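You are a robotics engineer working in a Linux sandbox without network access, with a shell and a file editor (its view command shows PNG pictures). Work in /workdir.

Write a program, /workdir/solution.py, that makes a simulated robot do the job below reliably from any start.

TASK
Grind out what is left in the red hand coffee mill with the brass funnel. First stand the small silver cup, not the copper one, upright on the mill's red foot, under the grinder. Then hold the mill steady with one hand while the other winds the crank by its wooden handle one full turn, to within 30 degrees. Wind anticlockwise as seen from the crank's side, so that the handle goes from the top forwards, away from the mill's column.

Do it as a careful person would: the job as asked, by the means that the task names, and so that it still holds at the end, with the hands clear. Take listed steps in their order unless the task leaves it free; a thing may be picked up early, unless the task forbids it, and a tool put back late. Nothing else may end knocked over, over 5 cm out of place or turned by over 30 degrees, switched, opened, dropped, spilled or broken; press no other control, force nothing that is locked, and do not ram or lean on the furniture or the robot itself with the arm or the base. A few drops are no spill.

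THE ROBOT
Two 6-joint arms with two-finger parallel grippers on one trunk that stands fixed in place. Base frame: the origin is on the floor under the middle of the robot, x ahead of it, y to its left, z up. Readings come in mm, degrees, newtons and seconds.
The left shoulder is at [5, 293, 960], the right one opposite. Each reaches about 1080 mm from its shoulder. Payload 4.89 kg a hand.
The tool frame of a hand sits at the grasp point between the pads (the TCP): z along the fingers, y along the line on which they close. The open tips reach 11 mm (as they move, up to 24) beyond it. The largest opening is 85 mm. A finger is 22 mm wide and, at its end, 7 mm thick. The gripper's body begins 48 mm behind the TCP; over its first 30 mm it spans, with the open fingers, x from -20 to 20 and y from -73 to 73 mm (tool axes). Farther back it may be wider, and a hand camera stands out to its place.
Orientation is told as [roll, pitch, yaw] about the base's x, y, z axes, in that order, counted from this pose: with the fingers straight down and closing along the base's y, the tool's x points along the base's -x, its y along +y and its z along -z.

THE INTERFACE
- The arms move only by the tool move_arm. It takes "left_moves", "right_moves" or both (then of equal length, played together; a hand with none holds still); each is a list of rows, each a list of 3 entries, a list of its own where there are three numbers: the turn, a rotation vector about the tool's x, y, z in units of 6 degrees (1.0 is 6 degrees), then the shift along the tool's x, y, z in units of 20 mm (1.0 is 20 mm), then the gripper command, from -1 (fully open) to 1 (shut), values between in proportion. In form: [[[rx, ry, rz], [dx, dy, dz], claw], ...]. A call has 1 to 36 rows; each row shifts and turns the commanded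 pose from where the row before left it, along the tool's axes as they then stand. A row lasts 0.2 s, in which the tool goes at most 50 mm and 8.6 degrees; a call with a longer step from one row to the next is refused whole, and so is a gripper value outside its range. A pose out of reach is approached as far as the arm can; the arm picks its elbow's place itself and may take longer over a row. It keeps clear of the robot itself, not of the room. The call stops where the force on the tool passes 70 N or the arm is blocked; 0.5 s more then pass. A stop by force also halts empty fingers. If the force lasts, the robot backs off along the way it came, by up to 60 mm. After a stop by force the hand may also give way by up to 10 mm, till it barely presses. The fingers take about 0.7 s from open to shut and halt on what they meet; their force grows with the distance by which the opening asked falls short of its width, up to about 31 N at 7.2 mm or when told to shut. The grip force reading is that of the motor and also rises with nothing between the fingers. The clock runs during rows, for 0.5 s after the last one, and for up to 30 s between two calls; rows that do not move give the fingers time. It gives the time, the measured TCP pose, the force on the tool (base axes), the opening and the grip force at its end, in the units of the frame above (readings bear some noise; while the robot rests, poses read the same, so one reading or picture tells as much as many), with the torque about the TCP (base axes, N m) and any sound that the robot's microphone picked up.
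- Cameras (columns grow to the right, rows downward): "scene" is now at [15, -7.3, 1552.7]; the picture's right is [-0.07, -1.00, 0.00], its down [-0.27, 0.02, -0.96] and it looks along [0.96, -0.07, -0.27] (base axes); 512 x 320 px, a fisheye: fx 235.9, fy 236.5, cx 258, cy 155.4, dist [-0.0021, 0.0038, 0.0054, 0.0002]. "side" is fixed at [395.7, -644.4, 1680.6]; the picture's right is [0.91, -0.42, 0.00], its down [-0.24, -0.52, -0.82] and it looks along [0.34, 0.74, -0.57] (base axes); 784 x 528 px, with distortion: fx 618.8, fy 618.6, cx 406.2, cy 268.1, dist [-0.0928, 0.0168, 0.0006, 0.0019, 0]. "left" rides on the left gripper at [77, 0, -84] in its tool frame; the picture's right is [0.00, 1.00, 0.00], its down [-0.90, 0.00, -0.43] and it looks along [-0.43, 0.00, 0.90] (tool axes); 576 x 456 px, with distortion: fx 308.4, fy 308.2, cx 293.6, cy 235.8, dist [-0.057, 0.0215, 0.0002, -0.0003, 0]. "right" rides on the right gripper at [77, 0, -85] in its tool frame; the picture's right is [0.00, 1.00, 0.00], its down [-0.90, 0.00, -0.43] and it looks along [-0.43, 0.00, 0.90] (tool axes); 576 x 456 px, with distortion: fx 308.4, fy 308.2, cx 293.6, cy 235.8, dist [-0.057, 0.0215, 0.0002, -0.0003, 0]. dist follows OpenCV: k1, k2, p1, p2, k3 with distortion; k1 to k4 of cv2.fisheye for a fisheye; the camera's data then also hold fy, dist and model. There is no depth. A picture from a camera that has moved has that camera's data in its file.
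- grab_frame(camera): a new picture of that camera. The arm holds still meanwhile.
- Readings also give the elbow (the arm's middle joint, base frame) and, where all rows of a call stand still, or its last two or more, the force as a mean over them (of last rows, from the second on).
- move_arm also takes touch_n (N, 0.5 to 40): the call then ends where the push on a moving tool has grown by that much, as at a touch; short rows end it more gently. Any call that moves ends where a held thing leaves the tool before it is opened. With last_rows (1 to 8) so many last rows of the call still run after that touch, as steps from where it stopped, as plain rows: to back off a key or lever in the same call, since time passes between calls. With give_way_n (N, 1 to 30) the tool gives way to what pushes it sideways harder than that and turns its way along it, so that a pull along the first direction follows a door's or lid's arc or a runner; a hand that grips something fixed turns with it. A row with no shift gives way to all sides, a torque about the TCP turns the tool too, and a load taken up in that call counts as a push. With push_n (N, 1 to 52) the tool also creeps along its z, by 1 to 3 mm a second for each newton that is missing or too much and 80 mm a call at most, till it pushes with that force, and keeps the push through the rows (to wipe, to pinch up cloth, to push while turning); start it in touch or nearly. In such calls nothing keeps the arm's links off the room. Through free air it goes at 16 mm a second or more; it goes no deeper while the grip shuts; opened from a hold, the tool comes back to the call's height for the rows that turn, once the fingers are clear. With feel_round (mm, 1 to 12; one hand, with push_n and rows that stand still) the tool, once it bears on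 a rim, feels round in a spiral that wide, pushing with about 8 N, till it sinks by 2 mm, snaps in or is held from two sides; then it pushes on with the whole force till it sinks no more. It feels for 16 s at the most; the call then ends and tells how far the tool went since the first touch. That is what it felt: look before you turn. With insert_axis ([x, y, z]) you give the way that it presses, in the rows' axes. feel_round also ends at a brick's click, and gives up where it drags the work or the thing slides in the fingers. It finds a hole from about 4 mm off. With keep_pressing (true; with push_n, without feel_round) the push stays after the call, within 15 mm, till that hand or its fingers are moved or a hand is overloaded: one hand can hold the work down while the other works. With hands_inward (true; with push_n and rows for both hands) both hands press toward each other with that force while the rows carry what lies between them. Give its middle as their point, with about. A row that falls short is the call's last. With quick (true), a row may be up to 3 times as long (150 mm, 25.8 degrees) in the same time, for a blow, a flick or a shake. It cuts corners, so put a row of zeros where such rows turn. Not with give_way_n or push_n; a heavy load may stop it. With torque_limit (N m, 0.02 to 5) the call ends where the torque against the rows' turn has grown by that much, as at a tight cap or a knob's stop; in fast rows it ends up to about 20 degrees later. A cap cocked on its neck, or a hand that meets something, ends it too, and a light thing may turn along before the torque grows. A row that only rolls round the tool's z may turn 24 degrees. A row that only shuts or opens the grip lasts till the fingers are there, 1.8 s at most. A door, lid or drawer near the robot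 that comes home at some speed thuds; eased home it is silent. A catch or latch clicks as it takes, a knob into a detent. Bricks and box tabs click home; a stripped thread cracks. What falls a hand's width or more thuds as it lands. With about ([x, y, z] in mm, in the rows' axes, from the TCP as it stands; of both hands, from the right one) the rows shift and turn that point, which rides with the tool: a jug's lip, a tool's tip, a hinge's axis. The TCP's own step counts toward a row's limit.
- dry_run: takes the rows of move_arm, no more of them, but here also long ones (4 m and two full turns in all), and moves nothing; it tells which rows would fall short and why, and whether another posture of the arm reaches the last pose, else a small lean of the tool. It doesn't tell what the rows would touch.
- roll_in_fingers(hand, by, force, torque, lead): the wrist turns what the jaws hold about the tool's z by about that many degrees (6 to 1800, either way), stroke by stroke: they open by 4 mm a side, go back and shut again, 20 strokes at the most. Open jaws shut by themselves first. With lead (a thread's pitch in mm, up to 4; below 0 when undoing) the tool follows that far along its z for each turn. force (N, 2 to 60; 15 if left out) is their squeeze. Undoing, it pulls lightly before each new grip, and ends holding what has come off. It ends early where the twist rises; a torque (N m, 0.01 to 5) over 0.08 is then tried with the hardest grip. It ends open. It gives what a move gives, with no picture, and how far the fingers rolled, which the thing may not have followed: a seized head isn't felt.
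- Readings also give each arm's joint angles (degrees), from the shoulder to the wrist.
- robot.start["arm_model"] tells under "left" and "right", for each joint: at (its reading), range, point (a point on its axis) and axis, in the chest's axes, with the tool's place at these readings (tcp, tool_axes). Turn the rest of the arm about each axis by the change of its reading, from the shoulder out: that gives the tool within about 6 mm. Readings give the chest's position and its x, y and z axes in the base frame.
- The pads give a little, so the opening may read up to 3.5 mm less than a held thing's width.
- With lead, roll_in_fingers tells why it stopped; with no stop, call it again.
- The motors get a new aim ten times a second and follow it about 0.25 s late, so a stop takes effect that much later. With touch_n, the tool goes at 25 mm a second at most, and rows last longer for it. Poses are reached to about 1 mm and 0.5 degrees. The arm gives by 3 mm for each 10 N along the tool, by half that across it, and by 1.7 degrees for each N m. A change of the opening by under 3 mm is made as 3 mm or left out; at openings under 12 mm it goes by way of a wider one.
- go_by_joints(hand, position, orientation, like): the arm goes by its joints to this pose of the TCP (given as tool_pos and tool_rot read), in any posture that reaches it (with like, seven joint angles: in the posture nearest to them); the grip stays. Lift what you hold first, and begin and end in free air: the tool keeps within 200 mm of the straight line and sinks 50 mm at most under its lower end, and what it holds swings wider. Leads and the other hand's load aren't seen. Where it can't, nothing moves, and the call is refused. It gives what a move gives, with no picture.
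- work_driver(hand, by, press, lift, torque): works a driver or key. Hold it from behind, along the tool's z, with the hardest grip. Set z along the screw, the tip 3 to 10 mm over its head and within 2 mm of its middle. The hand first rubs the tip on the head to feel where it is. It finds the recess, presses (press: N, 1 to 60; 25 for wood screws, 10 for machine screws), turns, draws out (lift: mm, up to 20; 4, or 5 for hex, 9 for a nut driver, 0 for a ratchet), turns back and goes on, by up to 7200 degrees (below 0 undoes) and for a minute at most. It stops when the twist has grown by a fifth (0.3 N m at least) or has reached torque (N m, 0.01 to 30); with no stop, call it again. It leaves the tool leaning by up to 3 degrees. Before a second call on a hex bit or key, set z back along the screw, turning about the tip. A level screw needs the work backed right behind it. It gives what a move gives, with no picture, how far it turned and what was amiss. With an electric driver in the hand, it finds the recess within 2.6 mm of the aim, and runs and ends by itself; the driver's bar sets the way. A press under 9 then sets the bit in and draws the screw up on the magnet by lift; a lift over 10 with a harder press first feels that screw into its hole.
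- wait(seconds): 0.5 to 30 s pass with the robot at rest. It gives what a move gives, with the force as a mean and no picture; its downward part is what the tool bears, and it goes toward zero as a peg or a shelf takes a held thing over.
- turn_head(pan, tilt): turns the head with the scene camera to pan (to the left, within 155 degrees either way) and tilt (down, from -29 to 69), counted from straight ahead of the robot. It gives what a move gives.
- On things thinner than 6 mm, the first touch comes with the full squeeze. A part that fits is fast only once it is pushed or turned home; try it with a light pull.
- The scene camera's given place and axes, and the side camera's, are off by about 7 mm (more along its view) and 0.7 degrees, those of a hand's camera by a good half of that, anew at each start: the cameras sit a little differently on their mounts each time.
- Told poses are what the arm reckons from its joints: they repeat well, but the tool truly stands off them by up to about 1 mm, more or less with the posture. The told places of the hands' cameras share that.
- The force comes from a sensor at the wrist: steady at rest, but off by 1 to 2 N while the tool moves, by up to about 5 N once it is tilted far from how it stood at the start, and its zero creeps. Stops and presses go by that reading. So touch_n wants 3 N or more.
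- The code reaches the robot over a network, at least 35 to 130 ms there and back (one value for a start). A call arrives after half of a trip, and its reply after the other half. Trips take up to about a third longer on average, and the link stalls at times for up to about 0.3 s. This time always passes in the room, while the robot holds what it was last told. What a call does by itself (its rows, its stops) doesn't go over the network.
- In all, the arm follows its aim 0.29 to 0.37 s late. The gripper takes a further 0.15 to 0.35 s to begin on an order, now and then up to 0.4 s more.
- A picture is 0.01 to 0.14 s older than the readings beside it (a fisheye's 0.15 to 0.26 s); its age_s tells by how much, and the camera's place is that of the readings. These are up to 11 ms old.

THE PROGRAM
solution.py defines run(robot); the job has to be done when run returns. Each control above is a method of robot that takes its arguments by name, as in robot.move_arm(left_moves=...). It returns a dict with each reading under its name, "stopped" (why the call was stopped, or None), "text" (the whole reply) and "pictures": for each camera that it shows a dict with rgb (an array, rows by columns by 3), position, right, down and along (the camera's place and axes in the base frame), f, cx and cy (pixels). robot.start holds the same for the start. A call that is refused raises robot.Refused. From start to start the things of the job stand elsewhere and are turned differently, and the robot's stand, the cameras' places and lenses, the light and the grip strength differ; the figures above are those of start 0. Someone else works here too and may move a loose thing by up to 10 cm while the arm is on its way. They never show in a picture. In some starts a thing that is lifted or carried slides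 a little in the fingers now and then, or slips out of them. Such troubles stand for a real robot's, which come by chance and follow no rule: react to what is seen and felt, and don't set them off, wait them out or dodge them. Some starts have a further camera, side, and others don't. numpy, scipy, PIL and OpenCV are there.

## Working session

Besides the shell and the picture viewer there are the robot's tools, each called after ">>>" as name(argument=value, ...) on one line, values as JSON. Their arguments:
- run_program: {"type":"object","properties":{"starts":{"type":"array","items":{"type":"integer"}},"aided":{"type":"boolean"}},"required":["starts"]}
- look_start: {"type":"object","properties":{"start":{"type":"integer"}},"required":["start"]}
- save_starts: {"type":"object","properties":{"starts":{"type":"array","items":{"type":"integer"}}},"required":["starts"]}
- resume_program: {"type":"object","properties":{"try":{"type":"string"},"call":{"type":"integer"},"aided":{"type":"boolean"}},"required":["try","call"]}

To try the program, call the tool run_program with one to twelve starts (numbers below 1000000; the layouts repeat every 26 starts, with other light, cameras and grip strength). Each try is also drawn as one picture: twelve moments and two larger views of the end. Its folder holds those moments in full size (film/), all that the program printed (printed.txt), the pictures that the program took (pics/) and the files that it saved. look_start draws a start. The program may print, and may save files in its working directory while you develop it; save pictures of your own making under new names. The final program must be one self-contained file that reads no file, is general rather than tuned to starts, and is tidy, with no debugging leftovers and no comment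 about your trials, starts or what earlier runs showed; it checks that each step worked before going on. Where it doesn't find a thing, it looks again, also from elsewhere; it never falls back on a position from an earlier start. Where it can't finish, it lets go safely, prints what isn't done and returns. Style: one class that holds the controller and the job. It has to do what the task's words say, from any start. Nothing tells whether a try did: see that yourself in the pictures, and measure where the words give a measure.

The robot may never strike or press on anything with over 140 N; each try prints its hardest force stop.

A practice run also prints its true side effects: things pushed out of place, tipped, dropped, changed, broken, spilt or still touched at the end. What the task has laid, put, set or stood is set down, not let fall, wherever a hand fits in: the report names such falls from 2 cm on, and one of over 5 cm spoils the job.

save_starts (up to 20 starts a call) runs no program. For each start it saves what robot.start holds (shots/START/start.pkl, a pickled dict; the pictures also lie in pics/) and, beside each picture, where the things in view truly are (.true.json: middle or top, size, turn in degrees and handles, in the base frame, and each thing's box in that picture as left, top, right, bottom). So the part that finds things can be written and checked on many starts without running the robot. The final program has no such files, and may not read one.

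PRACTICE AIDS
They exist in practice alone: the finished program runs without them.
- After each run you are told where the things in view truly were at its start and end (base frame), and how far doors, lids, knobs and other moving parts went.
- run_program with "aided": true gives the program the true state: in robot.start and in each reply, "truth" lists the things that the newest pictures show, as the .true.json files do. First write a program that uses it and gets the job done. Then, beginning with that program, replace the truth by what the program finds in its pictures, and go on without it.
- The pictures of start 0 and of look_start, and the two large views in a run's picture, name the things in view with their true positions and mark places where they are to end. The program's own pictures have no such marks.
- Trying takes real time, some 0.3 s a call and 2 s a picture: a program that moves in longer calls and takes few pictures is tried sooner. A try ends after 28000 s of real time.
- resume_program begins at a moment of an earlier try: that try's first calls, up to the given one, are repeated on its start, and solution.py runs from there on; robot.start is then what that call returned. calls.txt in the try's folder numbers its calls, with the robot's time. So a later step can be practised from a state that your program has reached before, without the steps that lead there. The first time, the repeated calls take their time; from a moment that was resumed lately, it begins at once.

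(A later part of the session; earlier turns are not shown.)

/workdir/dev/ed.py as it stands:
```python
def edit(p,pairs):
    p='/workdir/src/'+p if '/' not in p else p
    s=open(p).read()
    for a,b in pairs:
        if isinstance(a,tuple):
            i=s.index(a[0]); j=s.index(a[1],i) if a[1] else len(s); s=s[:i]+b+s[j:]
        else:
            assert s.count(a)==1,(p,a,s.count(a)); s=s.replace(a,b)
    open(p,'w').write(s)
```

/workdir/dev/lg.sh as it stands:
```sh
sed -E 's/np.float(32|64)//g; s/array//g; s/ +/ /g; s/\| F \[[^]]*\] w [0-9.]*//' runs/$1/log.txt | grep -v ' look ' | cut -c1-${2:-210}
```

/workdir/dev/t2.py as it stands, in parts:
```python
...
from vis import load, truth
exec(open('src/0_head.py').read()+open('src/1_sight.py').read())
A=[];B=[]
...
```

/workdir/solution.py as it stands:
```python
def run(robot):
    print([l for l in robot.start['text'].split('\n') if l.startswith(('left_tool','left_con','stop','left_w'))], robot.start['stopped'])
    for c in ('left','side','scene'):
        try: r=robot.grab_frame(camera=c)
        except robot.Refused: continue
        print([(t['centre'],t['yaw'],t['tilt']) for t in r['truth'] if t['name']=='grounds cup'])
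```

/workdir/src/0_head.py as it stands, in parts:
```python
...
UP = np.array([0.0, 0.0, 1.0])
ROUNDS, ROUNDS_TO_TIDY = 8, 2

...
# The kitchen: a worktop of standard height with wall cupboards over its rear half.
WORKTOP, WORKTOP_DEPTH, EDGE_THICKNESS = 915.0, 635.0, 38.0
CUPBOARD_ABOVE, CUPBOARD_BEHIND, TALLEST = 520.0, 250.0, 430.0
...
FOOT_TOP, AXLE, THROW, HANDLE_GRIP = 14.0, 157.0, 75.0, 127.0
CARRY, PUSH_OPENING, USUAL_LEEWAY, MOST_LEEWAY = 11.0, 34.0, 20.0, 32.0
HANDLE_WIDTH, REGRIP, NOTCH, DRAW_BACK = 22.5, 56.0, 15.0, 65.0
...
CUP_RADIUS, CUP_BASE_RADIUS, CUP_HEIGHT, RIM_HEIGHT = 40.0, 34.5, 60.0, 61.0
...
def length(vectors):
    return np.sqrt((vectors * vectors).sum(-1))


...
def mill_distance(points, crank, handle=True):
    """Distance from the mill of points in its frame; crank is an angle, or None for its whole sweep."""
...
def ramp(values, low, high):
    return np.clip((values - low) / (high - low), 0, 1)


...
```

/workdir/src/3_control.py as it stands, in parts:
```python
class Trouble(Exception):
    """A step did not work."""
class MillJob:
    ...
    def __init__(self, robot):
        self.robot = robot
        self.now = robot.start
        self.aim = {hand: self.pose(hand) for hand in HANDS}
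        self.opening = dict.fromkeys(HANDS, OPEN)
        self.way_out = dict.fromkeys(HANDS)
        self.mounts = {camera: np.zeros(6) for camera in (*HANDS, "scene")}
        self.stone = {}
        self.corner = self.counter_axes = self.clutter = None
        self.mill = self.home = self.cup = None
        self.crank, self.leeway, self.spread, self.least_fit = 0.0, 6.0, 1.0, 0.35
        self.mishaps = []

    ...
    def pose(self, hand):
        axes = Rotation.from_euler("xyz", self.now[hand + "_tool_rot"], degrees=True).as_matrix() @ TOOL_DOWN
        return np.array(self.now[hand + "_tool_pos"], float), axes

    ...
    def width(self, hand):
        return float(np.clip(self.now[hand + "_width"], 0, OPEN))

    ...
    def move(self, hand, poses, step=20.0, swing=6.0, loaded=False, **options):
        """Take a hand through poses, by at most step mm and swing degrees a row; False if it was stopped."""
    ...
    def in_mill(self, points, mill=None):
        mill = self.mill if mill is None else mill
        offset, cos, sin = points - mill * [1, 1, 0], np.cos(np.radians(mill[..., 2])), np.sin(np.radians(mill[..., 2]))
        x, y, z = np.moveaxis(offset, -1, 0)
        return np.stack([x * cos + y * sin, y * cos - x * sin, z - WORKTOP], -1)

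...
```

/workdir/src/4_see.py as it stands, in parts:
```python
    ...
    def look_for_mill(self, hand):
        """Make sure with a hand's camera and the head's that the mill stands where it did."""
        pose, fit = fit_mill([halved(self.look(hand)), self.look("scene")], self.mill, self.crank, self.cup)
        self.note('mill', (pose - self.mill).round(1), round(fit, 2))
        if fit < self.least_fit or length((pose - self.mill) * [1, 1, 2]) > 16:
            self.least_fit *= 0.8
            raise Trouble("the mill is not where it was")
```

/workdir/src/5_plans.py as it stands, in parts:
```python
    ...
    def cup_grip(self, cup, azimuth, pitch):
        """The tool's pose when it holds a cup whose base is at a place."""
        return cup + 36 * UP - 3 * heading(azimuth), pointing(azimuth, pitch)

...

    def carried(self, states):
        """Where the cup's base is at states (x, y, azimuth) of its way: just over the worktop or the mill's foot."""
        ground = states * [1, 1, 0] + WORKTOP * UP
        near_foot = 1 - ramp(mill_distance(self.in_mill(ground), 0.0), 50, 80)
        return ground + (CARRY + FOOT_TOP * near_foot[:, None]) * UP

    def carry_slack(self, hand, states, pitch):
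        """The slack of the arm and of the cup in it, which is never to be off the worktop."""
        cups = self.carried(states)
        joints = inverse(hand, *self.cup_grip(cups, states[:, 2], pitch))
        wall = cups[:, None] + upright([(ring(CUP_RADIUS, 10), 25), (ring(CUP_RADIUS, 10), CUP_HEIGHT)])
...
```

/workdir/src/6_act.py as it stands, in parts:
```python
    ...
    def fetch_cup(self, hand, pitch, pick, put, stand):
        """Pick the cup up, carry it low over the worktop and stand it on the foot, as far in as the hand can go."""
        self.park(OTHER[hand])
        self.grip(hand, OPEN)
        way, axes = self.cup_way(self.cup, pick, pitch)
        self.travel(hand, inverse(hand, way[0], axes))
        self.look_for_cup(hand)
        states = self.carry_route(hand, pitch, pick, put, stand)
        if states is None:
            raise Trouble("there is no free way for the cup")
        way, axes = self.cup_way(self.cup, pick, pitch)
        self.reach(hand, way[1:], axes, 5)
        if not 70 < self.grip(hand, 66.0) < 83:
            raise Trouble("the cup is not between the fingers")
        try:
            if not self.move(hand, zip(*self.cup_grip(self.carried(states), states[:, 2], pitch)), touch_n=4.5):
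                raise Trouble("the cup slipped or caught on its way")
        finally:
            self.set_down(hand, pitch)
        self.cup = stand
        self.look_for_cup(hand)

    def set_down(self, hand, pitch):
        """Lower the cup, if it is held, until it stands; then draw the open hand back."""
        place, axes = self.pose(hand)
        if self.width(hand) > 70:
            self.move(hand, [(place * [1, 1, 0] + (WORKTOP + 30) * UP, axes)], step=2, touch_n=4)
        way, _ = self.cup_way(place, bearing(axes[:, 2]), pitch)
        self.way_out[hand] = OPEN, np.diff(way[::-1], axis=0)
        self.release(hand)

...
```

```bash
cd /workdir; cat > /tmp/e1.py <<'EOF'
exec(open('dev/ed.py').read())
edit('0_head.py',[("ROUNDS, ROUNDS_TO_TIDY = 8, 2","ROUNDS, ROUNDS_TO_TIDY = 12, 2"),
 ("WORKTOP, WORKTOP_DEPTH, EDGE_THICKNESS = 915.0, 635.0, 38.0","WORKTOP, EDGE_THICKNESS = 915.0, 38.0"),
 ("CARRY, PUSH_OPENING, USUAL_LEEWAY, MOST_LEEWAY = 11.0, 34.0, 20.0, 32.0","CARRY, HIGHER, PUSH_OPENING, USUAL_LEEWAY, MOST_LEEWAY = 11.0, 15.0, 34.0, 20.0, 32.0")])
edit('3_control.py',[("self.crank, self.leeway, self.spread, self.least_fit = 0.0, 6.0, 1.0, 0.35","self.crank, self.leeway, self.spread, self.strictness = 0.0, 6.0, 1.0, 1.0")])
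edit('4_see.py',[("""        if fit < self.least_fit or length((pose - self.mill) * [1, 1, 2]) > 16:
            self.least_fit *= 0.8
""","""        if fit < 0.35 * self.strictness or length((pose - self.mill) * [1, 1, 1.4]) * self.strictness > 16:
            self.strictness *= 0.8
""")])
edit('5_plans.py',[("""    def carried(self, states):
        \"\"\"Where the cup's base is at states (x, y, azimuth) of its way: just over the worktop or the mill's foot.\"\"\"
        ground = states * [1, 1, 0] + WORKTOP * UP
        near_foot = 1 - ramp(mill_distance(self.in_mill(ground), 0.0), 50, 80)
        return ground + (CARRY + FOOT_TOP * near_foot[:, None]) * UP

    def carry_slack(self, hand, states, pitch):
        \"\"\"The slack of the arm and of the cup in it, which is never to be off the worktop.\"\"\"
        cups = self.carried(states)
""","""    def from_foot(self, places):
        \"\"\"How far outside the outline of the mill's foot some places are.\"\"\"
        return mill_distance(self.in_mill(places * [1, 1, 0] + WORKTOP * UP), 0.0)

    def carried(self, states):
        \"\"\"Where the cup's base is at states (x, y, azimuth) of its way: just over the worktop or the mill's foot.\"\"\"
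        near_foot = 1 - ramp(self.from_foot(states), 50, 80)
        return states * [1, 1, 0] + (WORKTOP + CARRY + FOOT_TOP * near_foot[:, None]) * UP

    def carry_slack(self, hand, states, pitch, lift=0.0):
        \"\"\"The slack of the arm and of the cup in it, which is never to be off the worktop.\"\"\"
        cups = self.carried(states) + lift * UP
""")])
edit('6_act.py',[("""            if not self.move(hand, zip(*self.cup_grip(self.carried(states), states[:, 2], pitch)), touch_n=4.5):
                raise Trouble("the cup slipped or caught on its way")
""","""            self.carry_cup(hand, states, pitch)
"""),
("""    def set_down(self, hand, pitch):
""","""    def carry_cup(self, hand, states, pitch):
        \"\"\"Carry the cup along its way.  If it sinks in the fingers and catches on the foot, go back and carry it higher.\"\"\"
        places, axes = self.cup_grip(self.carried(states), states[:, 2], pitch)
        from_foot, first = self.from_foot(states), 0
        for lift in (0.0, HIGHER):
            lifted = places + lift * (self.carry_slack(hand, states, pitch, lift) > 0)[:, None] * UP
            if self.move(hand, zip(lifted[first:], axes[first:]), touch_n=4.5):
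                return
            here = length((places - self.pose(hand)[0])[:, :2]).argmin()
            if self.width(hand) < 70 or from_foot[here] < -12:
                break
            first = max(np.flatnonzero(from_foot[:here] > CUP_BASE_RADIUS + 14), default=0)
            self.move(hand, zip(lifted[first:here + 1][::-1], axes[first:here + 1][::-1]), step=10)
        raise Trouble("the cup slipped or caught on its way")

    def set_down(self, hand, pitch):
""")])
EOF
python /tmp/e1.py; grep -n "WORKTOP_DEPTH\|least_fit" src/*.py dev/lib.py; cat src/*.py dev/d2.py > solution.py; python -c "import solution"; cat src/1_sight.py
```

```text
def hues(view, sigma=0.8):
    """How red against green and how green against blue each pixel is, whatever its brightness."""
    logs = np.log(blur(view["rgb"], sigma) + 5)
    return logs[..., :2] - logs[..., 1:]


def paints(view):
    """How much each pixel looks like the mill's red and like its brass."""
    warm, yellow = np.moveaxis(hues(view), -1, 0)
    return ramp(warm - 1.2 * np.maximum(yellow, 0), 0.12, 0.32), ramp(yellow - 1.2 * np.maximum(warm, 0), 0.2, 0.4)


def level_grid(xs, ys):
    return np.stack([*np.meshgrid(xs, ys, indexing="ij"), np.full((len(xs), len(ys)), WORKTOP)], -1)


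def spot_mill(view):
    """Where a picture shows a brass funnel over a red drum over a red foot, or None."""
    red, brass = paints(view)
    spots = level_grid(np.arange(-200, 1400, 10.0), np.arange(-1400, 1400, 10.0))

    def cover(paint, radius, height):
        offsets = upright([(ring(radius, 8), height)])
        return sample(paint, project(view, spots[:, :, None] + offsets)).mean(-1)

    score = (cover(brass, 30, 255) * cover(red, 15, AXLE - 10) * cover(red, 58, FOOT_TOP)
             * (1 - cover(red, 150, FOOT_TOP)))
    score = blur(score, 1.0)
    best = np.unravel_index(score.argmax(), score.shape)
    return spots[best] if score[best] > 0.12 else None


def spot_edge(view, mill):
    """The worktop's front edge near the mill: the bearing into the worktop, and the edge's distance along it."""
    hue = hues(view, 1.2)
    stone = np.median(sample(hue, project(view, mill + upright([(ring(r, 24), 0) for r in (130, 160)]))), 0)
    alike = np.exp(-((hue - stone) ** 2).sum(-1) / 0.15 ** 2).astype(np.float32)
    sideways, depths = np.arange(-450, 451, 15.0), np.arange(-560, 40, 4.0)
    found = []
    for inward in bearing(mill) + np.arange(-75, 76.0):
        points = mill - EDGE_THICKNESS * UP + depths[:, None, None] * heading(inward)
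        share = sample(alike, project(view, points + sideways[:, None] * heading(inward + 90)), 0.5).mean(1)
        step = np.convolve(share, np.repeat([1, -1], 8) / 8, "valid")
        found.append((step.max(), inward, mill @ heading(inward) + depths[step.argmax() + 8] - 2))
    step, inward, distance = max(found)
    return (inward, distance) if step > 0.3 else None


def speckles(view, plane):
    """The fine pattern that a picture shows at the points of a plane, and where it shows them."""
    pixels = project(view, plane)
    grey = np.sqrt(sample(view["rgb"], pixels).mean(-1))
    return blur(grey, 0.8) - blur(grey, 5), sample(view["seen"], pixels) > 0.99


def peak(values):
    """Where a grid of values is highest, to a fraction of a cell; None if that is on its border."""
    i, j = np.unravel_index(values.argmax(), values.shape)
    if not (0 < i < values.shape[0] - 1 and 0 < j < values.shape[1] - 1):
        return None
    lines = values[i - 1:i + 2, j], values[i, j - 1:j + 2]
    return np.array([i, j]) + [(a - c) / (2 * (a - 2 * b + c) - 1e-9) for a, b, c in lines]


def mounting_errors(views, plane, reach, half=13):
    """Each camera's error on its mount, from how the worktop's pattern differs in place between pictures."""
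    patterns = [speckles(view, plane) for view in views]
    whole = [ndimage.minimum_filter(seen, 2 * half + 1) for _, seen in patterns]
    cell = np.array([plane[1, 0] - plane[0, 0], plane[0, 1] - plane[0, 0]])
    border = half + reach
    pairs, points = [], []
    for i, j in itertools.product(*(range(border, size - border, 2 * half) for size in plane.shape[:2])):
        for a, b in itertools.combinations([n for n, seen in enumerate(whole) if seen[i, j]], 2):
            match = cv2.matchTemplate(patterns[b][0][i - border:i + border + 1, j - border:j + border + 1],
                                      patterns[a][0][i - half:i + half + 1, j - half:j + half + 1], cv2.TM_CCOEFF_NORMED)
            found = peak(match) if match.max() > 0.7 else None
            if found is not None:
                pairs.append((a, b))
                points.append((plane[i, j], plane[i, j] + (found - reach) @ cell))
    if len(pairs) < 40:
        return None
    pairs, cameras = np.array(pairs), sorted({view["camera"] for view in views})

    def frames(some):
        return (np.array([view["position"] for view in some])[pairs],
                np.array([[view["right"], view["down"], view["along"]] for view in some])[pairs])

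    lenses, axes = frames(views)
    rays = np.einsum("npij,npj->npi", axes, np.array(points) - lenses)

    def misfits(errors):
        lenses, axes = frames([remounted(v, errors.reshape(-1, 6)[cameras.index(v["camera"])]) for v in views])
        sights = np.einsum("npij,npi->npj", axes, rays)
        hits = lenses + sights * ((WORKTOP - lenses[..., 2]) / sights[..., 2])[..., None]
        gaps = (hits[:, 0] - hits[:, 1])[:, :2]
        gaps = gaps / (1 + (length(gaps) / 2)[:, None] ** 2) ** 0.3
        return np.concatenate([gaps.ravel() / 3, errors / np.tile(np.repeat([4, 0.45], 3), len(cameras))])

    errors = optimize.least_squares(misfits, np.zeros(6 * len(cameras)), diff_step=None, x_scale="jac").x
    return dict(zip(cameras, errors.reshape(-1, 6)))


def outline(view, solids, covers=()):
    """Points on the visible outline of some convex solids, and its outward direction there in the picture."""
    points, normals = [], []
    for solid in solids:
        pixels = np.clip(project(view, solid), -2000, 2000)
        hull = cv2.convexHull(pixels.astype(np.float32), returnPoints=False)[:, 0]
        hull = np.append(hull, hull[0])
        sides = np.diff(pixels[hull], axis=0)
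        passed = np.concatenate([[0], np.cumsum(length(sides) + 1e-9)])
        marks = np.arange(0, passed[-1], 3.0)
        points.append(np.stack([np.interp(marks, passed, column) for column in solid[hull].T], -1))
        side = sides[np.searchsorted(passed, marks, "right") - 1]
        normals.append(side[:, ::-1] * [1, -1] / (length(side)[:, None] + 1e-9))
    points, normals = np.vstack(points), np.vstack(normals)
    pixels = project(view, points)
    clear = cv2.erode(view["seen"] * (1 - silhouette(view, covers)), np.ones((7, 7)), borderValue=0)
    keep = (sample(clear, pixels) > 0.9) & (sample(silhouette(view, solids), pixels + 2.5 * normals) < 0.1)
    return points[keep], normals[keep]


def profiles(image, pixels, normals, reach):
    """An image's values on short lines across an outline, and the offsets at which they lie."""
    offsets = np.arange(-reach, reach + 0.1, 0.5)
    return sample(image, pixels[:, None] + offsets[:, None] * normals[:, None]), offsets


def search_mill(views, near, reach):
    """The pose within reach of a place at which most of the mill falls on its colours in all pictures."""
    offsets = np.arange(-reach, reach + 1, 12.0)
    poses = np.stack(np.meshgrid(near[0] + offsets, near[1] + offsets, np.arange(0, 360.0, 10)), -1).reshape(-1, 3)
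    points = placed(MILL_MARKS, poses[:, None])
    score = 0
    for view in views:
        red, brass = paints(view)
        pixels = project(view, points)
        funnel = MILL_MARKS[:, 2] > 200
        for paint, marks in ((brass, funnel), (np.maximum(red, brass), ~funnel)):
            paint = blur(paint * view["seen"] + 0.6 * (1 - view["seen"]), 2)
            score = score + sample(paint, pixels[:, marks], 0.6).sum(-1)
    return poses[score.argmax()]


def fit_mill(views, pose, crank, cup=None):
    """The mill's pose with its outlines drawn onto the edges of its colours, and the share of them that fit."""
    colours = [paints(view) for view in views]
    pose = np.array(pose, float)
    for reach in (10, 6, 4, 3):
        funnel = placed(FUNNEL, pose)
        covers = [placed(cranked(part, crank), pose) for part in (HANDLE, CRANK_ARM, SHAFT)]
        covers += [] if cup is None else [CUP + cup]
        slopes, gaps, found = [], [], []
        for view, (red, brass) in zip(views, colours):
            for kind, paint, solids, hiding in ((0, red, [placed(part, pose) for part in RED_BODY], [funnel, *covers]),
                                                (1, brass, [funnel], covers)):
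                points, normals = outline(view, solids, hiding)
                if len(points) == 0:
                    continue
                pixels = project(view, points)
                values, offsets = profiles(paint, pixels, normals, reach + 1.5)
                fall = values[:, :-6] - values[:, 6:]
                weights = np.maximum(fall - 0.8 * fall.max(1, keepdims=True), 0) + 1e-9
                gaps.append(weights @ offsets[3:-3] / weights.sum(1))
                found.append(fall.max(1) > 0.4)
                swing = np.radians(1) * np.cross(UP, points - [pose[0], pose[1], 0])
                moves = [((project(view, points + shift) - pixels) * normals).sum(1) for shift in (*np.eye(3)[:2], swing)]
                slopes.append(np.column_stack([*moves, np.tile(np.eye(2)[kind], (len(points), 1))]))
        if sum(map(np.sum, found)) < 30:
            return pose, 0.0
        slopes, gaps, found = map(np.concatenate, (slopes, gaps, found))
        change = np.zeros(5)
        for _ in range(8):
            weighted = slopes.T * found / (1 + ((gaps - slopes @ change) / (reach / 4)) ** 2)
            change = np.linalg.solve(weighted @ slopes + np.diag([0.02, 0.02, 0.1, 5, 5]), weighted @ gaps)
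        pose += change[:3]
    return pose, np.mean(found & (abs(gaps - slopes @ change) < 1.5))


def rim_scores(views, plane, stone):
    """How like the middle of the silver cup's rim each point of a plane of 2 mm cells is: edges round a grey inside."""
    u, v = np.meshgrid(*[np.arange(-44, 45, 2.0)] * 2, indexing="ij")
    radius, angle = np.hypot(u, v), np.arctan2(v, u)
    hoop = np.exp(-((radius - CUP_RADIUS + 0.5) / 2) ** 2)
    hoop, disc = hoop / hoop.sum(), (radius < 33) / (radius < 33).sum()
    edges = greys = sights = 0
    for view in views:
        pixels = project(view, plane)
        seen = sample(view["seen"], pixels)
        down, across = np.gradient(blur(np.sqrt(sample(view["rgb"].astype(np.float32), pixels)), 0.7), axis=(0, 1))
        strength = seen / ((down ** 2 + across ** 2).sum(-1) + 0.06)
        edge = (cv2.filter2D((down ** 2 - across ** 2).sum(-1) * strength, -1, hoop * np.cos(2 * angle))
                + cv2.filter2D((2 * down * across).sum(-1) * strength, -1, hoop * np.sin(2 * angle)))
        warm, yellow = np.moveaxis(sample(hues(view), pixels) - stone[view["camera"]], -1, 0)
        grey = ramp(-yellow, 0, 0.1) * ramp(-warm, -0.2, -0.1) * seen
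        sight = cv2.filter2D(seen, -1, hoop)
        edges, sights = edges + edge, sights + sight
        inside = cv2.filter2D(grey, -1, disc) / np.maximum(cv2.filter2D(seen, -1, disc), 0.3)
        greys = greys + inside * np.maximum(edge, 0)
    return np.minimum(edges, 1.5 * greys) / (sights + 0.5)


def best_point(plane, scores):
    """The point of a plane with the highest score."""
    cell = peak(np.pad(scores, 1, constant_values=-1)) - 1
    return plane[0, 0] + cell @ [plane[1, 0] - plane[0, 0], plane[0, 1] - plane[0, 0]]


def find_crank(views, pose, stone, near):
    """The crank's angle, within half a turn of a guess, at which the pictures show even, pale wood; or None."""
    angles = near + np.arange(-180, 180, 2.0)
    lines = np.array([[(x, y, AXLE + THROW + z) for x in range(92, 141, 4)] for y, z in ring(6, 6)])
    points = np.array([placed(cranked(lines, angle), pose) for angle in angles])
    score = 0
    for view in views:
        pixels = project(view, points)
        warm, yellow = np.moveaxis(sample(hues(view), pixels).mean(-2) - stone[view["camera"]], -1, 0)
        spread = np.log(sample(view["rgb"], pixels).mean(-1) + 5).std(-1)
        wood = ramp(yellow, -0.03, 0.08) * ramp(-yellow, -0.45, -0.3) * ramp(-warm, -0.32, -0.22)
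        score = score + (wood * ramp(-spread, -0.12, -0.05) * sample(view["seen"], pixels).min(-1)).mean(-1)
    score = ndimage.gaussian_filter1d(score, 2, mode="wrap")
    best = angles[score.argmax()]
    return best if score.max() > 1.5 * score[abs(wrap(angles - best)) > 25].max() + 0.3 else None


def bare_worktop(views, plane, stone):
    """For each picture, where on a plane of 2 mm cells it shows the worktop, with the pattern that another one shows."""
    curves = []
    for view in views:
        pattern, seen = speckles(view, plane)
        bends = np.stack([ndimage.gaussian_filter(pattern, 1.7, order) for order in ((2, 0), (0, 2))], -1)
        floor = 0.5 * np.sqrt(blur(bends ** 2, 4))[seen].mean(0)
        curves.append(seen[..., None] * bends / np.sqrt(blur(bends ** 2, 2) + floor ** 2))
    bare = []
    for view, curve in zip(views, curves):
        agreement = np.max([blur(curve * other, 4).min(-1) for other in curves if other is not curve], 0)
        warm, yellow = np.moveaxis(blur(sample(hues(view), project(view, plane)), 3) - stone[view["camera"]], -1, 0)
        found = (agreement > 0.4) & (abs(warm - 0.06) < 0.12) & (abs(yellow - 0.03) < 0.14)
        labels, _ = ndimage.label(grow(~grow(~found, 3), 3))
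        found = (np.bincount(labels.ravel()) > 900)[labels] & (labels > 0)
        glare = grow(sample(view["rgb"], project(view, plane)).min(-1) > 210, 4)
        bare.append(~grow(~grow(found, 6), 6) | glare & ~grow(~grow(found, 14), 14))
    return bare


def halved(view):
    """A view at half its size, for fitting outlines from very near."""
    images = {name: cv2.resize(view[name], None, fx=0.5, fy=0.5, interpolation=cv2.INTER_AREA) for name in ("rgb", "seen")}
    return dict(view, **images, f=view["f"] / 2, fy=view["fy"] / 2, cx=view["cx"] / 2 - 0.25, cy=view["cy"] / 2 - 0.25)


def without(view, solids):
    """A view in which known solids are masked like the robot's own arms."""
    return dict(view, seen=view["seen"] * ~grow(silhouette(view, solids) > 0, 3))


def mill_solids(pose, crank, foot=True):
    parts = [*RED_BODY[0 if foot else 1:], FUNNEL, SHAFT, cranked(CRANK_ARM, crank), cranked(HANDLE, crank)]
    return [placed(part, pose) for part in parts]
```

```bash
cd /workdir; cat > /tmp/e1.py <<'EOF'
exec(open('dev/ed.py').read())
edit('6_act.py',[("zip(lifted[first:here + 1][::-1], axes[first:here + 1][::-1])","zip(lifted[first:here][::-1], axes[first:here][::-1])")])
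EOF
python /tmp/e1.py; cat src/*.py dev/d2.py > solution.py; python -c "import solution"
```

```text
(no output)
```

>>> run_program(starts=[62,57,67,61], aided=true)

```text
start 62: the program ran to its end; ended at 257 s after 125 calls; force stops 0; side effects: none; picture: runs/029_start62/film.png
truly, at the start (base frame, mm): grounds cup middle [1009.0, -25.0, 945.0], turned 157.0 degrees; coffee mill foot top [800.0, -269.0, 929.0], turned 171.0 degrees; coffee mill middle [799.0, -276.0, 1053.0], turned 171.0 degrees; coffee mill crank middle [702.0, -253.0, 1129.0], turned to -0.0 degrees (shut 0.0, open 360.0)
truly, at the end (base frame, mm): grounds cup middle [801.0, -272.0, 959.0], turned 110.0 degrees; coffee mill foot top [800.0, -269.0, 929.0], turned 172.0 degrees; coffee mill middle [798.0, -276.0, 1053.0], turned 172.0 degrees; coffee mill crank middle [701.0, -255.0, 1129.0], turned to 359.2 degrees (shut 0.0, open 360.0); fizz button middle [612.0, -569.0, 1254.0], slid to -0.0 (shut 0.0, open 2.0); soda maker head middle [620.0, -575.0, 1226.0], slid to 0.7 (shut 0.0, open 41.0); water pitcher middle [394.0, -560.0, 1010.0], turned -135.0 degrees; carbonating bottle middle [612.0, -569.0, 1045.0], turned -135.0 degrees; ice maker lid middle [464.0, -755.0, 1170.0], turned to -0.0 degrees (shut 0.0, open 92.0); ice maker power button middle [393.0, -688.0, 1019.0], slid to -0.0 (shut 0.0, open 2.0)
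truly, parts that move: coffee mill crank turns from 0 (shut) to 360 (open) degrees: -0 at the start, -1.9 to 359.2 on the way, 359.2 at the end; fizz button slides from 0 (shut) to 2 (open) mm: -0 at the start, -0 to -0 on the way, -0 at the end; soda maker head slides from 0 (shut) to 41 (open) mm: 0.7 at the start, 0.7 to 0.7 on the way, 0.7 at the end; ice maker lid turns from 0 (shut) to 92 (open) degrees: -0 at the start, -0 to -0 on the way, -0 at the end; ice maker power button slides from 0 (shut) to 2 (open) mm: -0 at the start, -0 to -0 on the way, -0 at the end; frother button slides from 0 (shut) to 2 (open) mm: -0 at the start, -0 to -0 on the way, -0 at the end; pod cabinet drawer slides from 0 (shut) to 420 (open) mm: 0 at the start, 0 to 0 on the way, 0 at the end; brewer lid turns from 0 (shut) to 95 (open) degrees: -0 at the start, -0 to -0 on the way, -0 at the end

start 57: the program ran to its end; ended at 826 s after 383 calls; force stops 0; side effects: none; picture: runs/029_start57/film.png
truly, at the start (base frame, mm): grounds cup middle [779.0, -612.0, 945.0], turned 77.0 degrees; coffee mill foot top [532.0, -893.0, 929.0], turned 71.0 degrees; coffee mill middle [525.0, -891.0, 1053.0], turned 71.0 degrees; coffee mill crank middle [564.0, -799.0, 1129.0], turned to -0.0 degrees (shut 0.0, open 360.0)
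truly, at the end (base frame, mm): grounds cup middle [581.0, -804.0, 953.0], turned -6.0 degrees; coffee mill foot top [532.0, -893.0, 929.0], turned 71.0 degrees; coffee mill middle [525.0, -891.0, 1053.0], turned 71.0 degrees; coffee mill crank middle [564.0, -799.0, 1129.0], turned to -0.0 degrees (shut 0.0, open 360.0); waffle iron dial middle [603.0, 448.0, 955.0], turned to 0.0 degrees (shut 0.0, open 90.0)
truly, parts that move: coffee mill crank turns from 0 (shut) to 360 (open) degrees: -0 at the start, -0 to -0 on the way, -0 at the end; waffle iron dial turns from 0 (shut) to 90 (open) degrees: 0 at the start, 0 to 0 on the way, 0 at the end; brewer lid turns from 0 (shut) to 95 (open) degrees: -0 at the start, -0 to -0 on the way, -0 at the end; fizz button slides from 0 (shut) to 2 (open) mm: -0 at the start, -0 to -0 on the way, -0 at the end; soda maker head slides from 0 (shut) to 41 (open) mm: 0.7 at the start, 0.7 to 0.7 on the way, 0.7 at the end; ice maker lid turns from 0 (shut) to 92 (open) degrees: -0 at the start, -0 to -0 on the way, -0 at the end; ice maker power button slides from 0 (shut) to 2 (open) mm: -0 at the start, -0 to -0 on the way, -0 at the end; frother button slides from 0 (shut) to 2 (open) mm: -0 at the start, -0 to -0 on the way, -0 at the end
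Trouble: the cup is not where it should be
Trouble: the cup is not where it should be
Trouble: the cup is not where it should be
Trouble: the cup is not where it should be
Trouble: the cup is not where it should be
Trouble: the cup is not where it should be
Trouble: the cup is not where it should be
Trouble: the cup is not where it should be
Trouble: the cup is not where it should be
Trouble: the cup is not where it should be
Trouble: the cup is not where it should be
Trouble: the cup is not where it should be
Not done: the silver cup does not stand under the grinder
Not done: the crank has not been wound one full turn

start 67: the program ran to its end; ended at 692 s after 286 calls; force stops 0; side effects: none; picture: runs/029_start67/film.png
truly, at the start (base frame, mm): grounds cup middle [762.0, 603.0, 945.0], turned 31.0 degrees; coffee mill foot top [770.0, 349.0, 929.0], turned -118.0 degrees; coffee mill middle [777.0, 345.0, 1053.0], turned -118.0 degrees; coffee mill crank middle [723.0, 261.0, 1129.0], turned to -0.0 degrees (shut 0.0, open 360.0)
truly, at the end (base frame, mm): grounds cup middle [768.0, 356.0, 959.0], turned 31.0 degrees; coffee mill foot top [763.0, 356.0, 929.0], turned -117.0 degrees; coffee mill middle [769.0, 352.0, 1053.0], turned -117.0 degrees; coffee mill crank middle [718.0, 267.0, 1129.0], turned to 358.7 degrees (shut 0.0, open 360.0)
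truly, parts that move: coffee mill crank turns from 0 (shut) to 360 (open) degrees: -0 at the start, -0.4 to 358.8 on the way, 358.7 at the end; brewer lid turns from 0 (shut) to 95 (open) degrees: -0 at the start, -0 to -0 on the way, -0 at the end; fizz button slides from 0 (shut) to 2 (open) mm: -0 at the start, -0 to -0 on the way, -0 at the end; soda maker head slides from 0 (shut) to 41 (open) mm: 0.7 at the start, 0.7 to 0.7 on the way, 0.7 at the end; ice maker lid turns from 0 (shut) to 92 (open) degrees: -0 at the start, -0 to -0 on the way, -0 at the end; ice maker power button slides from 0 (shut) to 2 (open) mm: -0 at the start, -0 to -0 on the way, -0 at the end; frother button slides from 0 (shut) to 2 (open) mm: -0 at the start, -0 to -0 on the way, -0 at the end; tea cabinet top drawer slides from 0 (shut) to 420 (open) mm: 0 at the start, 0 to 0 on the way, 0 at the end
Trouble: the cup is not where it should be
solution.py:1512: RuntimeWarning: invalid value encountered in arcsin
  t=f"{c:.0f} {h} hold {hold[0].round()} az{bearing(z):.0f} p{np.degrees(np.arcsin(-z[2])):.0f} w{hold[3]} |"

start 61: the program ran to its end; ended at 752 s after 296 calls; force stops 0; side effects: none; picture: runs/029_start61/film.png
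truly, at the start (base frame, mm): grounds cup middle [772.0, -608.0, 945.0], turned 1.0 degrees; coffee mill foot top [786.0, -877.0, 929.0], turned 137.0 degrees; coffee mill middle [781.0, -882.0, 1053.0], turned 137.0 degrees; coffee mill crank middle [714.0, -809.0, 1129.0], turned to -0.0 degrees (shut 0.0, open 360.0)
truly, at the end (base frame, mm): grounds cup middle [790.0, -864.0, 959.0], turned 5.0 degrees; coffee mill foot top [777.0, -870.0, 929.0], turned 137.0 degrees; coffee mill middle [772.0, -875.0, 1053.0], turned 137.0 degrees; coffee mill crank middle [706.0, -800.0, 1129.0], turned to 363.3 degrees (shut 0.0, open 360.0)
truly, parts that move: coffee mill crank turns from 0 (shut) to 360 (open) degrees: -0 at the start, -4.9 to 363.3 on the way, 363.3 at the end; fizz button slides from 0 (shut) to 2 (open) mm: -0 at the start, -0 to -0 on the way, -0 at the end; soda maker head slides from 0 (shut) to 41 (open) mm: 0.7 at the start, 0.7 to 0.7 on the way, 0.7 at the end; ice maker lid turns from 0 (shut) to 92 (open) degrees: -0 at the start, -0 to -0 on the way, -0 at the end; ice maker power button slides from 0 (shut) to 2 (open) mm: -0 at the start, -0 to -0 on the way, -0 at the end; frother button slides from 0 (shut) to 2 (open) mm: -0 at the start, -0 to -0 on the way, -0 at the end; tea cabinet top drawer slides from 0 (shut) to 420 (open) mm: 0 at the start, 0 to 0 on the way, 0 at the end; pod cabinet drawer slides from 0 (shut) to 420 (open) mm: 0 at the start, 0 to 0 on the way, 0 at the end
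Trouble: the mill is not where it was
```

```bash
cd /workdir; sh dev/lg.sh 029_start57 330 | head -50; echo; sh dev/lg.sh 029_start62 330 | head -26
```

```text
0.0 > take_stock
57.7 seen [ 532.2 -893.1 71.3] 0.8161530286928799 -2.0
57.7 on foot 0.023363987 on worktop 0.50580806
57.7 stock [ 532.2 -893.1 71.3] [ 776.1 -610.8 915. ] 0.0 [ 381.1 -751.5 915. ] -44.90575852355499
57.7 > plan_cup
57.7 ('right', 36.0, (-70.0), (-120.0), ([ 560.2, -844.6, 929. ]))
57.7 > fetch_cup right
57.7 grip 85 right [ 385.3 -367.7 1320.8] F [0.1 0.1 0.1] T [-0.03, 0.0, -0.02] w 85.3 0.0  CUP [779.0, -612.0, 945.0] 77.0 0 MILL [525.0, -891.0, 1053.0] 71.0 0 CR -0.0
75.2 grip 85 right [ 752.5 -547.3 1021.4] F [0.2 0.5 1.3] T [0.02, 0.06, -0.05] w 85.3 0.0  CUP [779.0, -612.0, 945.0] 77.0 0 MILL [525.0, -891.0, 1053.0] 71.0 0 CR -0.0
75.2 cup 0.45201898 0.45201898 [ 1.8 3.9 61. ]
79.1 move err [-0.7 0.4 -0.6] right [ 761.8 -564.3 950.4] F [-0.4 0. 1.7] T [0.11, 0.03, 0.04] w 85.3 0.2  CUP [779.0, -612.0, 945.0] 77.0 0 MILL [525.0, -891.0, 1053.0] 71.0 0 CR -0.0
81.6 move err [ 0.4 -0.3 0.1] right [ 778.3 -607.3 951.1] F [-0.3 0.6 1.5] T [0.04, 0.04, -0.01] w 85.3 0.1  CUP [779.0, -612.0, 945.0] 77.0 0 MILL [525.0, -891.0, 1053.0] 71.0 0 CR -0.0
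84.1 grip 66 right [ 778.1 -607.2 951.5] F [0. 0.4 1.7] T [-0.01, 0.05, -0.05] w 74.3 36.6  CUP [781.0, -611.0, 945.0] 76.0 0 MILL [525.0, -891.0, 1053.0] 71.0 0 CR -0.0
98.0 move err [23.1 23.7 -0.3] right [ 584.8 -818.3 975.7] F [-0.6 -0.5 0.2] T [0.05, -0.05, 0.06] w 74.3 34.6  stopped in row 26 (right hand): the force on the tool changed by as much as was asked; the CUP [590.0, -811.0, 967.0] 25.0 29 MILL [525.0, -891.0, 1053.0] 71.0 0 CR -0.0
100.6 move err [ 0.9 -0.1 -0.8] right [ 615.8 -784.1 974.3] F [-0.3 -0.6 0.7] T [0.11, -0.05, 0.02] w 74.3 35.4  CUP [620.0, -776.0, 966.0] 32.0 29 MILL [525.0, -891.0, 1053.0] 71.0 0 CR -0.0
105.2 move err [-0.9 0.1 0.5] right [ 560.8 -841.9 991.5] F [0.1 0.1 0.6] T [0.03, -0.02, 0.02] w 74.3 35.4  CUP [566.0, -835.0, 983.0] 20.0 29 MILL [525.0, -891.0, 1053.0] 71.0 0 CR -0.0
107.5 move err [ 0.6 -0.2 35.4] right [ 561.4 -842.1 980.4] F [-0.1 -0.1 2.4] T [0.06, -0.02, 0.02] w 74.3 35.0  stopped in row 9 (right hand): the force on the tool changed by as much as was asked; the CUP [567.0, -835.0, 972.0] 20.0 29 MILL [525.0, -891.0, 1053.0] 71.0 0 CR -0.0
108.9 grip 85 right [ 561.4 -842.2 980.4] F [-0.1 -0.5 1.4] T [0.08, -0.05, 0.02] w 85.3 0.1  CUP [573.0, -814.0, 956.0] 17.0 24 MILL [525.0, -891.0, 1053.0] 71.0 0 CR -0.0
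112.2 move err [-0.3 0.9 -0.8] right [ 593.9 -785.1 1049.6] F [ 0. -0.9 1. ] T [0.08, -0.02, -0.03] w 85.3 0.0  CUP [581.0, -804.0, 953.0] -6.0 16 MILL [525.0, -891.0, 1053.0] 71.0 0 CR -0.0
112.2 grip 85 right [ 593.9 -785.1 1049.6] F [ 0. -0.9 1. ] T [0.08, -0.02, -0.03] w 85.3 0.0  CUP [581.0, -804.0, 953.0] -6.0 16 MILL [525.0, -891.0, 1053.0] 71.0 0 CR -0.0
112.2 cup 0.055821568 0.2630084 [-13.5 -5.8 61. ]
112.2 TROUBLE the cup is not where it should be
112.2 > take_stock
160.0 seen [ 532.6 -893. 71.4] 0.7341532639545885 -2.0
160.0 on foot 0.02830712 on worktop 0.40777415
160.0 stock [ 532.6 -893. 71.4] [ 583.3 -799.7 915. ] 0.0 [ 381.1 -751.5 915. ] -44.90575852355499
160.0 > plan_cup
160.0 ('right', 36.0, (-120.0), (-120.0), ([ 560.6, -844.6, 929. ]))
160.0 > fetch_cup right
160.0 grip 85 right [ 383.9 -368.3 1320.3] F [ 0.2 -0.1 0.7] T [0.02, 0.05, -0.03] w 85.3 0.0  CUP [581.0, -804.0, 953.0] -6.0 16 MILL [525.0, -891.0, 1053.0] 71.0 0 CR -0.0
172.2 grip 85 right [ 618. -741.3 1021.1] F [ 0. -0.1 1.4] T [0.05, -0.03, 0.03] w 85.3 0.1  CUP [581.0, -804.0, 953.0] -6.0 16 MILL [525.0, -891.0, 1053.0] 71.0 0 CR -0.0
172.2 cup 0.1626634 0.16601242 [ 1.5 13.1 61. ]
172.2 TROUBLE the cup is not where it should be
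172.2 > take_stock
219.7 seen [ 532.5 -893.2 71.4] 0.7280867106503299 -2.0
219.7 on foot 0.033013117 on worktop 0.42418826
219.7 stock [ 532.5 -893.2 71.4] [ 583.3 -799.5 915. ] 0.0 [ 381.1 -751.5 915. ] -44.90575852355499
219.7 > plan_cup
219.7 ('right', 36.0, (-120.0), (-120.0), ([ 560.5, -844.7, 929. ]))
219.7 > fetch_cup right
219.7 grip 85 right [ 385.1 -368.2 1320.5] F [-0.1 0.4 0.7] T [-0.05, 0.0, -0.04] w 85.3 0.1  CUP [581.0, -804.0, 953.0] -6.0 16 MILL [525.0, -891.0, 1053.0] 71.0 0 CR -0.0
232.2 grip 85 right [ 615.3 -741. 1020.1] F [-0.4 -0.1 1.5] T [0.06, -0.07, 0.08] w 85.3 0.0  CUP [581.0, -804.0, 953.0] -6.0 16 MILL [525.0, -891.0, 1053.0] 71.0 0 CR -0.0
232.2 cup 0.15867244 0.15914775 [-11.2 -7.6 61. ]
232.2 TROUBLE the cup is not where it should be
232.2 > take_stock
279.7 seen [ 532.5 -893. 71.4] 0.7255087553241836 -2.0
279.7 on foot 0.027760172 on worktop 0.40406123
279.7 stock [ 532.5 -893. 71.4] [ 583.3 -799.5 915. ] 0.0 [ 381.1 -751.5 915. ] -44.90575852355499
279.7 > plan_cup
279.7 ('right', 36.0, (-120.0), (-120.0), ([ 560.5, -844.5, 929. ]))

0.0 > take_stock
39.6 seen [ 800.6 -270.8 171.2] 0.8622159090909091 0.0
39.6 on foot 0.005496683 on worktop 0.44940734
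39.6 stock [ 800.6 -270.8 171.2] [1008.7 -26.8 915. ] 0.0 [ 688.6 -157.8 915. ] -45.21709519782485
39.6 > plan_cup
39.6 ('left', 36.0, (0.0), (-40.0), ([ 773. , -247.7, 929. ]))
39.6 > fetch_cup left
39.6 grip 85 left [ 385.6 369.6 1321.4] F [-0.5 -0.3 0.7] T [0.02, -0.04, 0.03] w 85.1 0.1  CUP [1009.0, -25.0, 945.0] 157.0 0 MILL [799.0, -276.0, 1053.0] 171.0 0 CR -0.0
54.9 grip 85 left [ 940.5 -25.5 1019.3] F [-0.6 0.3 1.2] T [-0.03, 0.12, 0.06] w 85.1 0.0  CUP [1009.0, -25.0, 945.0] 157.0 0 MILL [799.0, -276.0, 1053.0] 171.0 0 CR -0.0
54.9 cup 0.4408146 0.4408146 [-2.7 1.1 61. ]
58.8 move err [0.4 0.7 0.5] left [961.1 -25. 951.5] F [-0.1 0.2 1.8] T [-0.02, 0.22, 0.08] w 85.1 0.0  CUP [1009.0, -25.0, 945.0] 157.0 0 MILL [799.0, -276.0, 1053.0] 171.0 0 CR -0.0
61.4 move err [ 0.2 0.3 -0.7] left [1005.9 -25.4 950.3] F [-0.6 -0.2 1.7] T [0.02, 0.17, 0.11] w 85.1 0.2  CUP [1009.0, -25.0, 945.0] 157.0 0 MILL [799.0, -276.0, 1053.0] 171.0 0 CR -0.0
62.7 grip 66 left [1006.3 -25.4 951.1] F [-0.5 0. 1.6] T [0.0, 0.16, 0.1] w 76.8 24.9  CUP [1009.0, -25.0, 945.0] 157.0 0 MILL [799.0, -276.0, 1053.0] 171.0 0 CR -0.0
78.0 move err [-0.2 0.4 -0.6] left [ 770.6 -245.3 975.4] F [ 0. 0.5 -1.5] T [-0.08, -0.03, 0.01] w 77.1 26.9  CUP [773.0, -248.0, 965.0] 115.0 2 MILL [799.0, -276.0, 1053.0] 171.0 0 CR -0.0
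79.7 move err [-0.9 0.2 25.5] left [ 769.7 -245.1 970.5] F [-0.3 -0.1 0.6] T [0.02, -0.08, 0.07] w 77.1 26.5  stopped in row 6 (left hand): the force on the tool changed by as much as was asked; the c CUP [772.0, -247.0, 960.0] 115.0 2 MILL [799.0, -276.0, 1053.0] 171.0 0 CR -0.0
81.0 grip 85 left [ 769.8 -245.1 970.5] F [-0.4 0.3 0.2] T [0.0, 0.01, 0.05] w 85.1 0.0  CUP [772.0, -247.0, 959.0] 115.0 0 MILL [799.0, -276.0, 1053.0] 171.0 0 CR -0.0
84.4 move err [0.7 0.3 0. ] left [ 720.6 -203.1 1040.5] F [-0.7 -0.1 -0.5] T [-0.01, -0.07, 0.1] w 85.1 0.1  CUP [772.0, -247.0, 959.0] 115.0 0 MILL [799.0, -276.0, 1053.0] 171.0 0 CR -0.0
84.4 grip 85 left [ 720.6 -203.1 1040.5] F [-0.7 -0.1 -0.5] T [-0.01, -0.07, 0.1] w 85.1 0.1  CUP [772.0, -247.0, 959.0] 115.0 0 MILL [799.0, -276.0, 1053.0] 171.0 0 CR -0.0
84.4 cup 0.4322922 0.4322922 [-0.7 -2.3 61. ]
84.4 > push_cup left
86.3 grip 34 left [ 720.6 -203.1 1041. ] F [-0.8 -0.3 -0.2] T [0.03, -0.06, 0.13] w 34.4 0.0  CUP [772.0, -247.0, 959.0] 115.0 0 MILL [799.0, -276.0, 1053.0] 171.0 0 CR -0.0
93.3 move err [-0.1 0.3 -0.5] left [ 757.6 -238.7 969.1] F [-0.5 0.5 -0.2] T [-0.07, -0.04, 0.03] w 34.4 0.0  CUP [802.0, -272.0, 959.0] 109.0 0 MILL [799.0, -276.0, 1053.0] 171.0 0 CR -0.0
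93.3 grip 34 left [ 757.6 -238.7 969.1] F [-0.5 0.5 -0.2] T [-0.07, -0.04, 0.03] w 34.4 0.0  CUP [802.0, -272.0, 959.0] 109.0 0 MILL [799.0, -276.0, 1053.0] 171.0 0 CR -0.0
95.2 move err [0.3 0.3 0.7] left [ 711. -204.2 969.9] F [0. 0.5 0.1] T [-0.02, 0.03, 0.02] w 34.4 0.0  CUP [802.0, -272.0, 959.0] 109.0 0 MILL [799.0, -276.0, 1053.0] 171.0 0 CR -0.0
97.2 grip 85 left [ 711. -204.3 969.9] F [-0.1 0.4 0.1] T [-0.01, 0.03, 0.02] w 85.1 0.1  CUP [802.0, -272.0, 959.0] 109.0 0 MILL [799.0, -276.0, 1053.0] 171.0 0 CR -0.0
98.5 grip 85 left [ 709.8 -203.3 1035. ] F [-0.9 0. -0.2] T [-0.01, -0.1, 0.09] w 85.1 0.0  CUP [802.0, -272.0, 959.0] 109.0 0 MILL [799.0, -276.0, 1053.0] 171.0 0 CR -0.0
```

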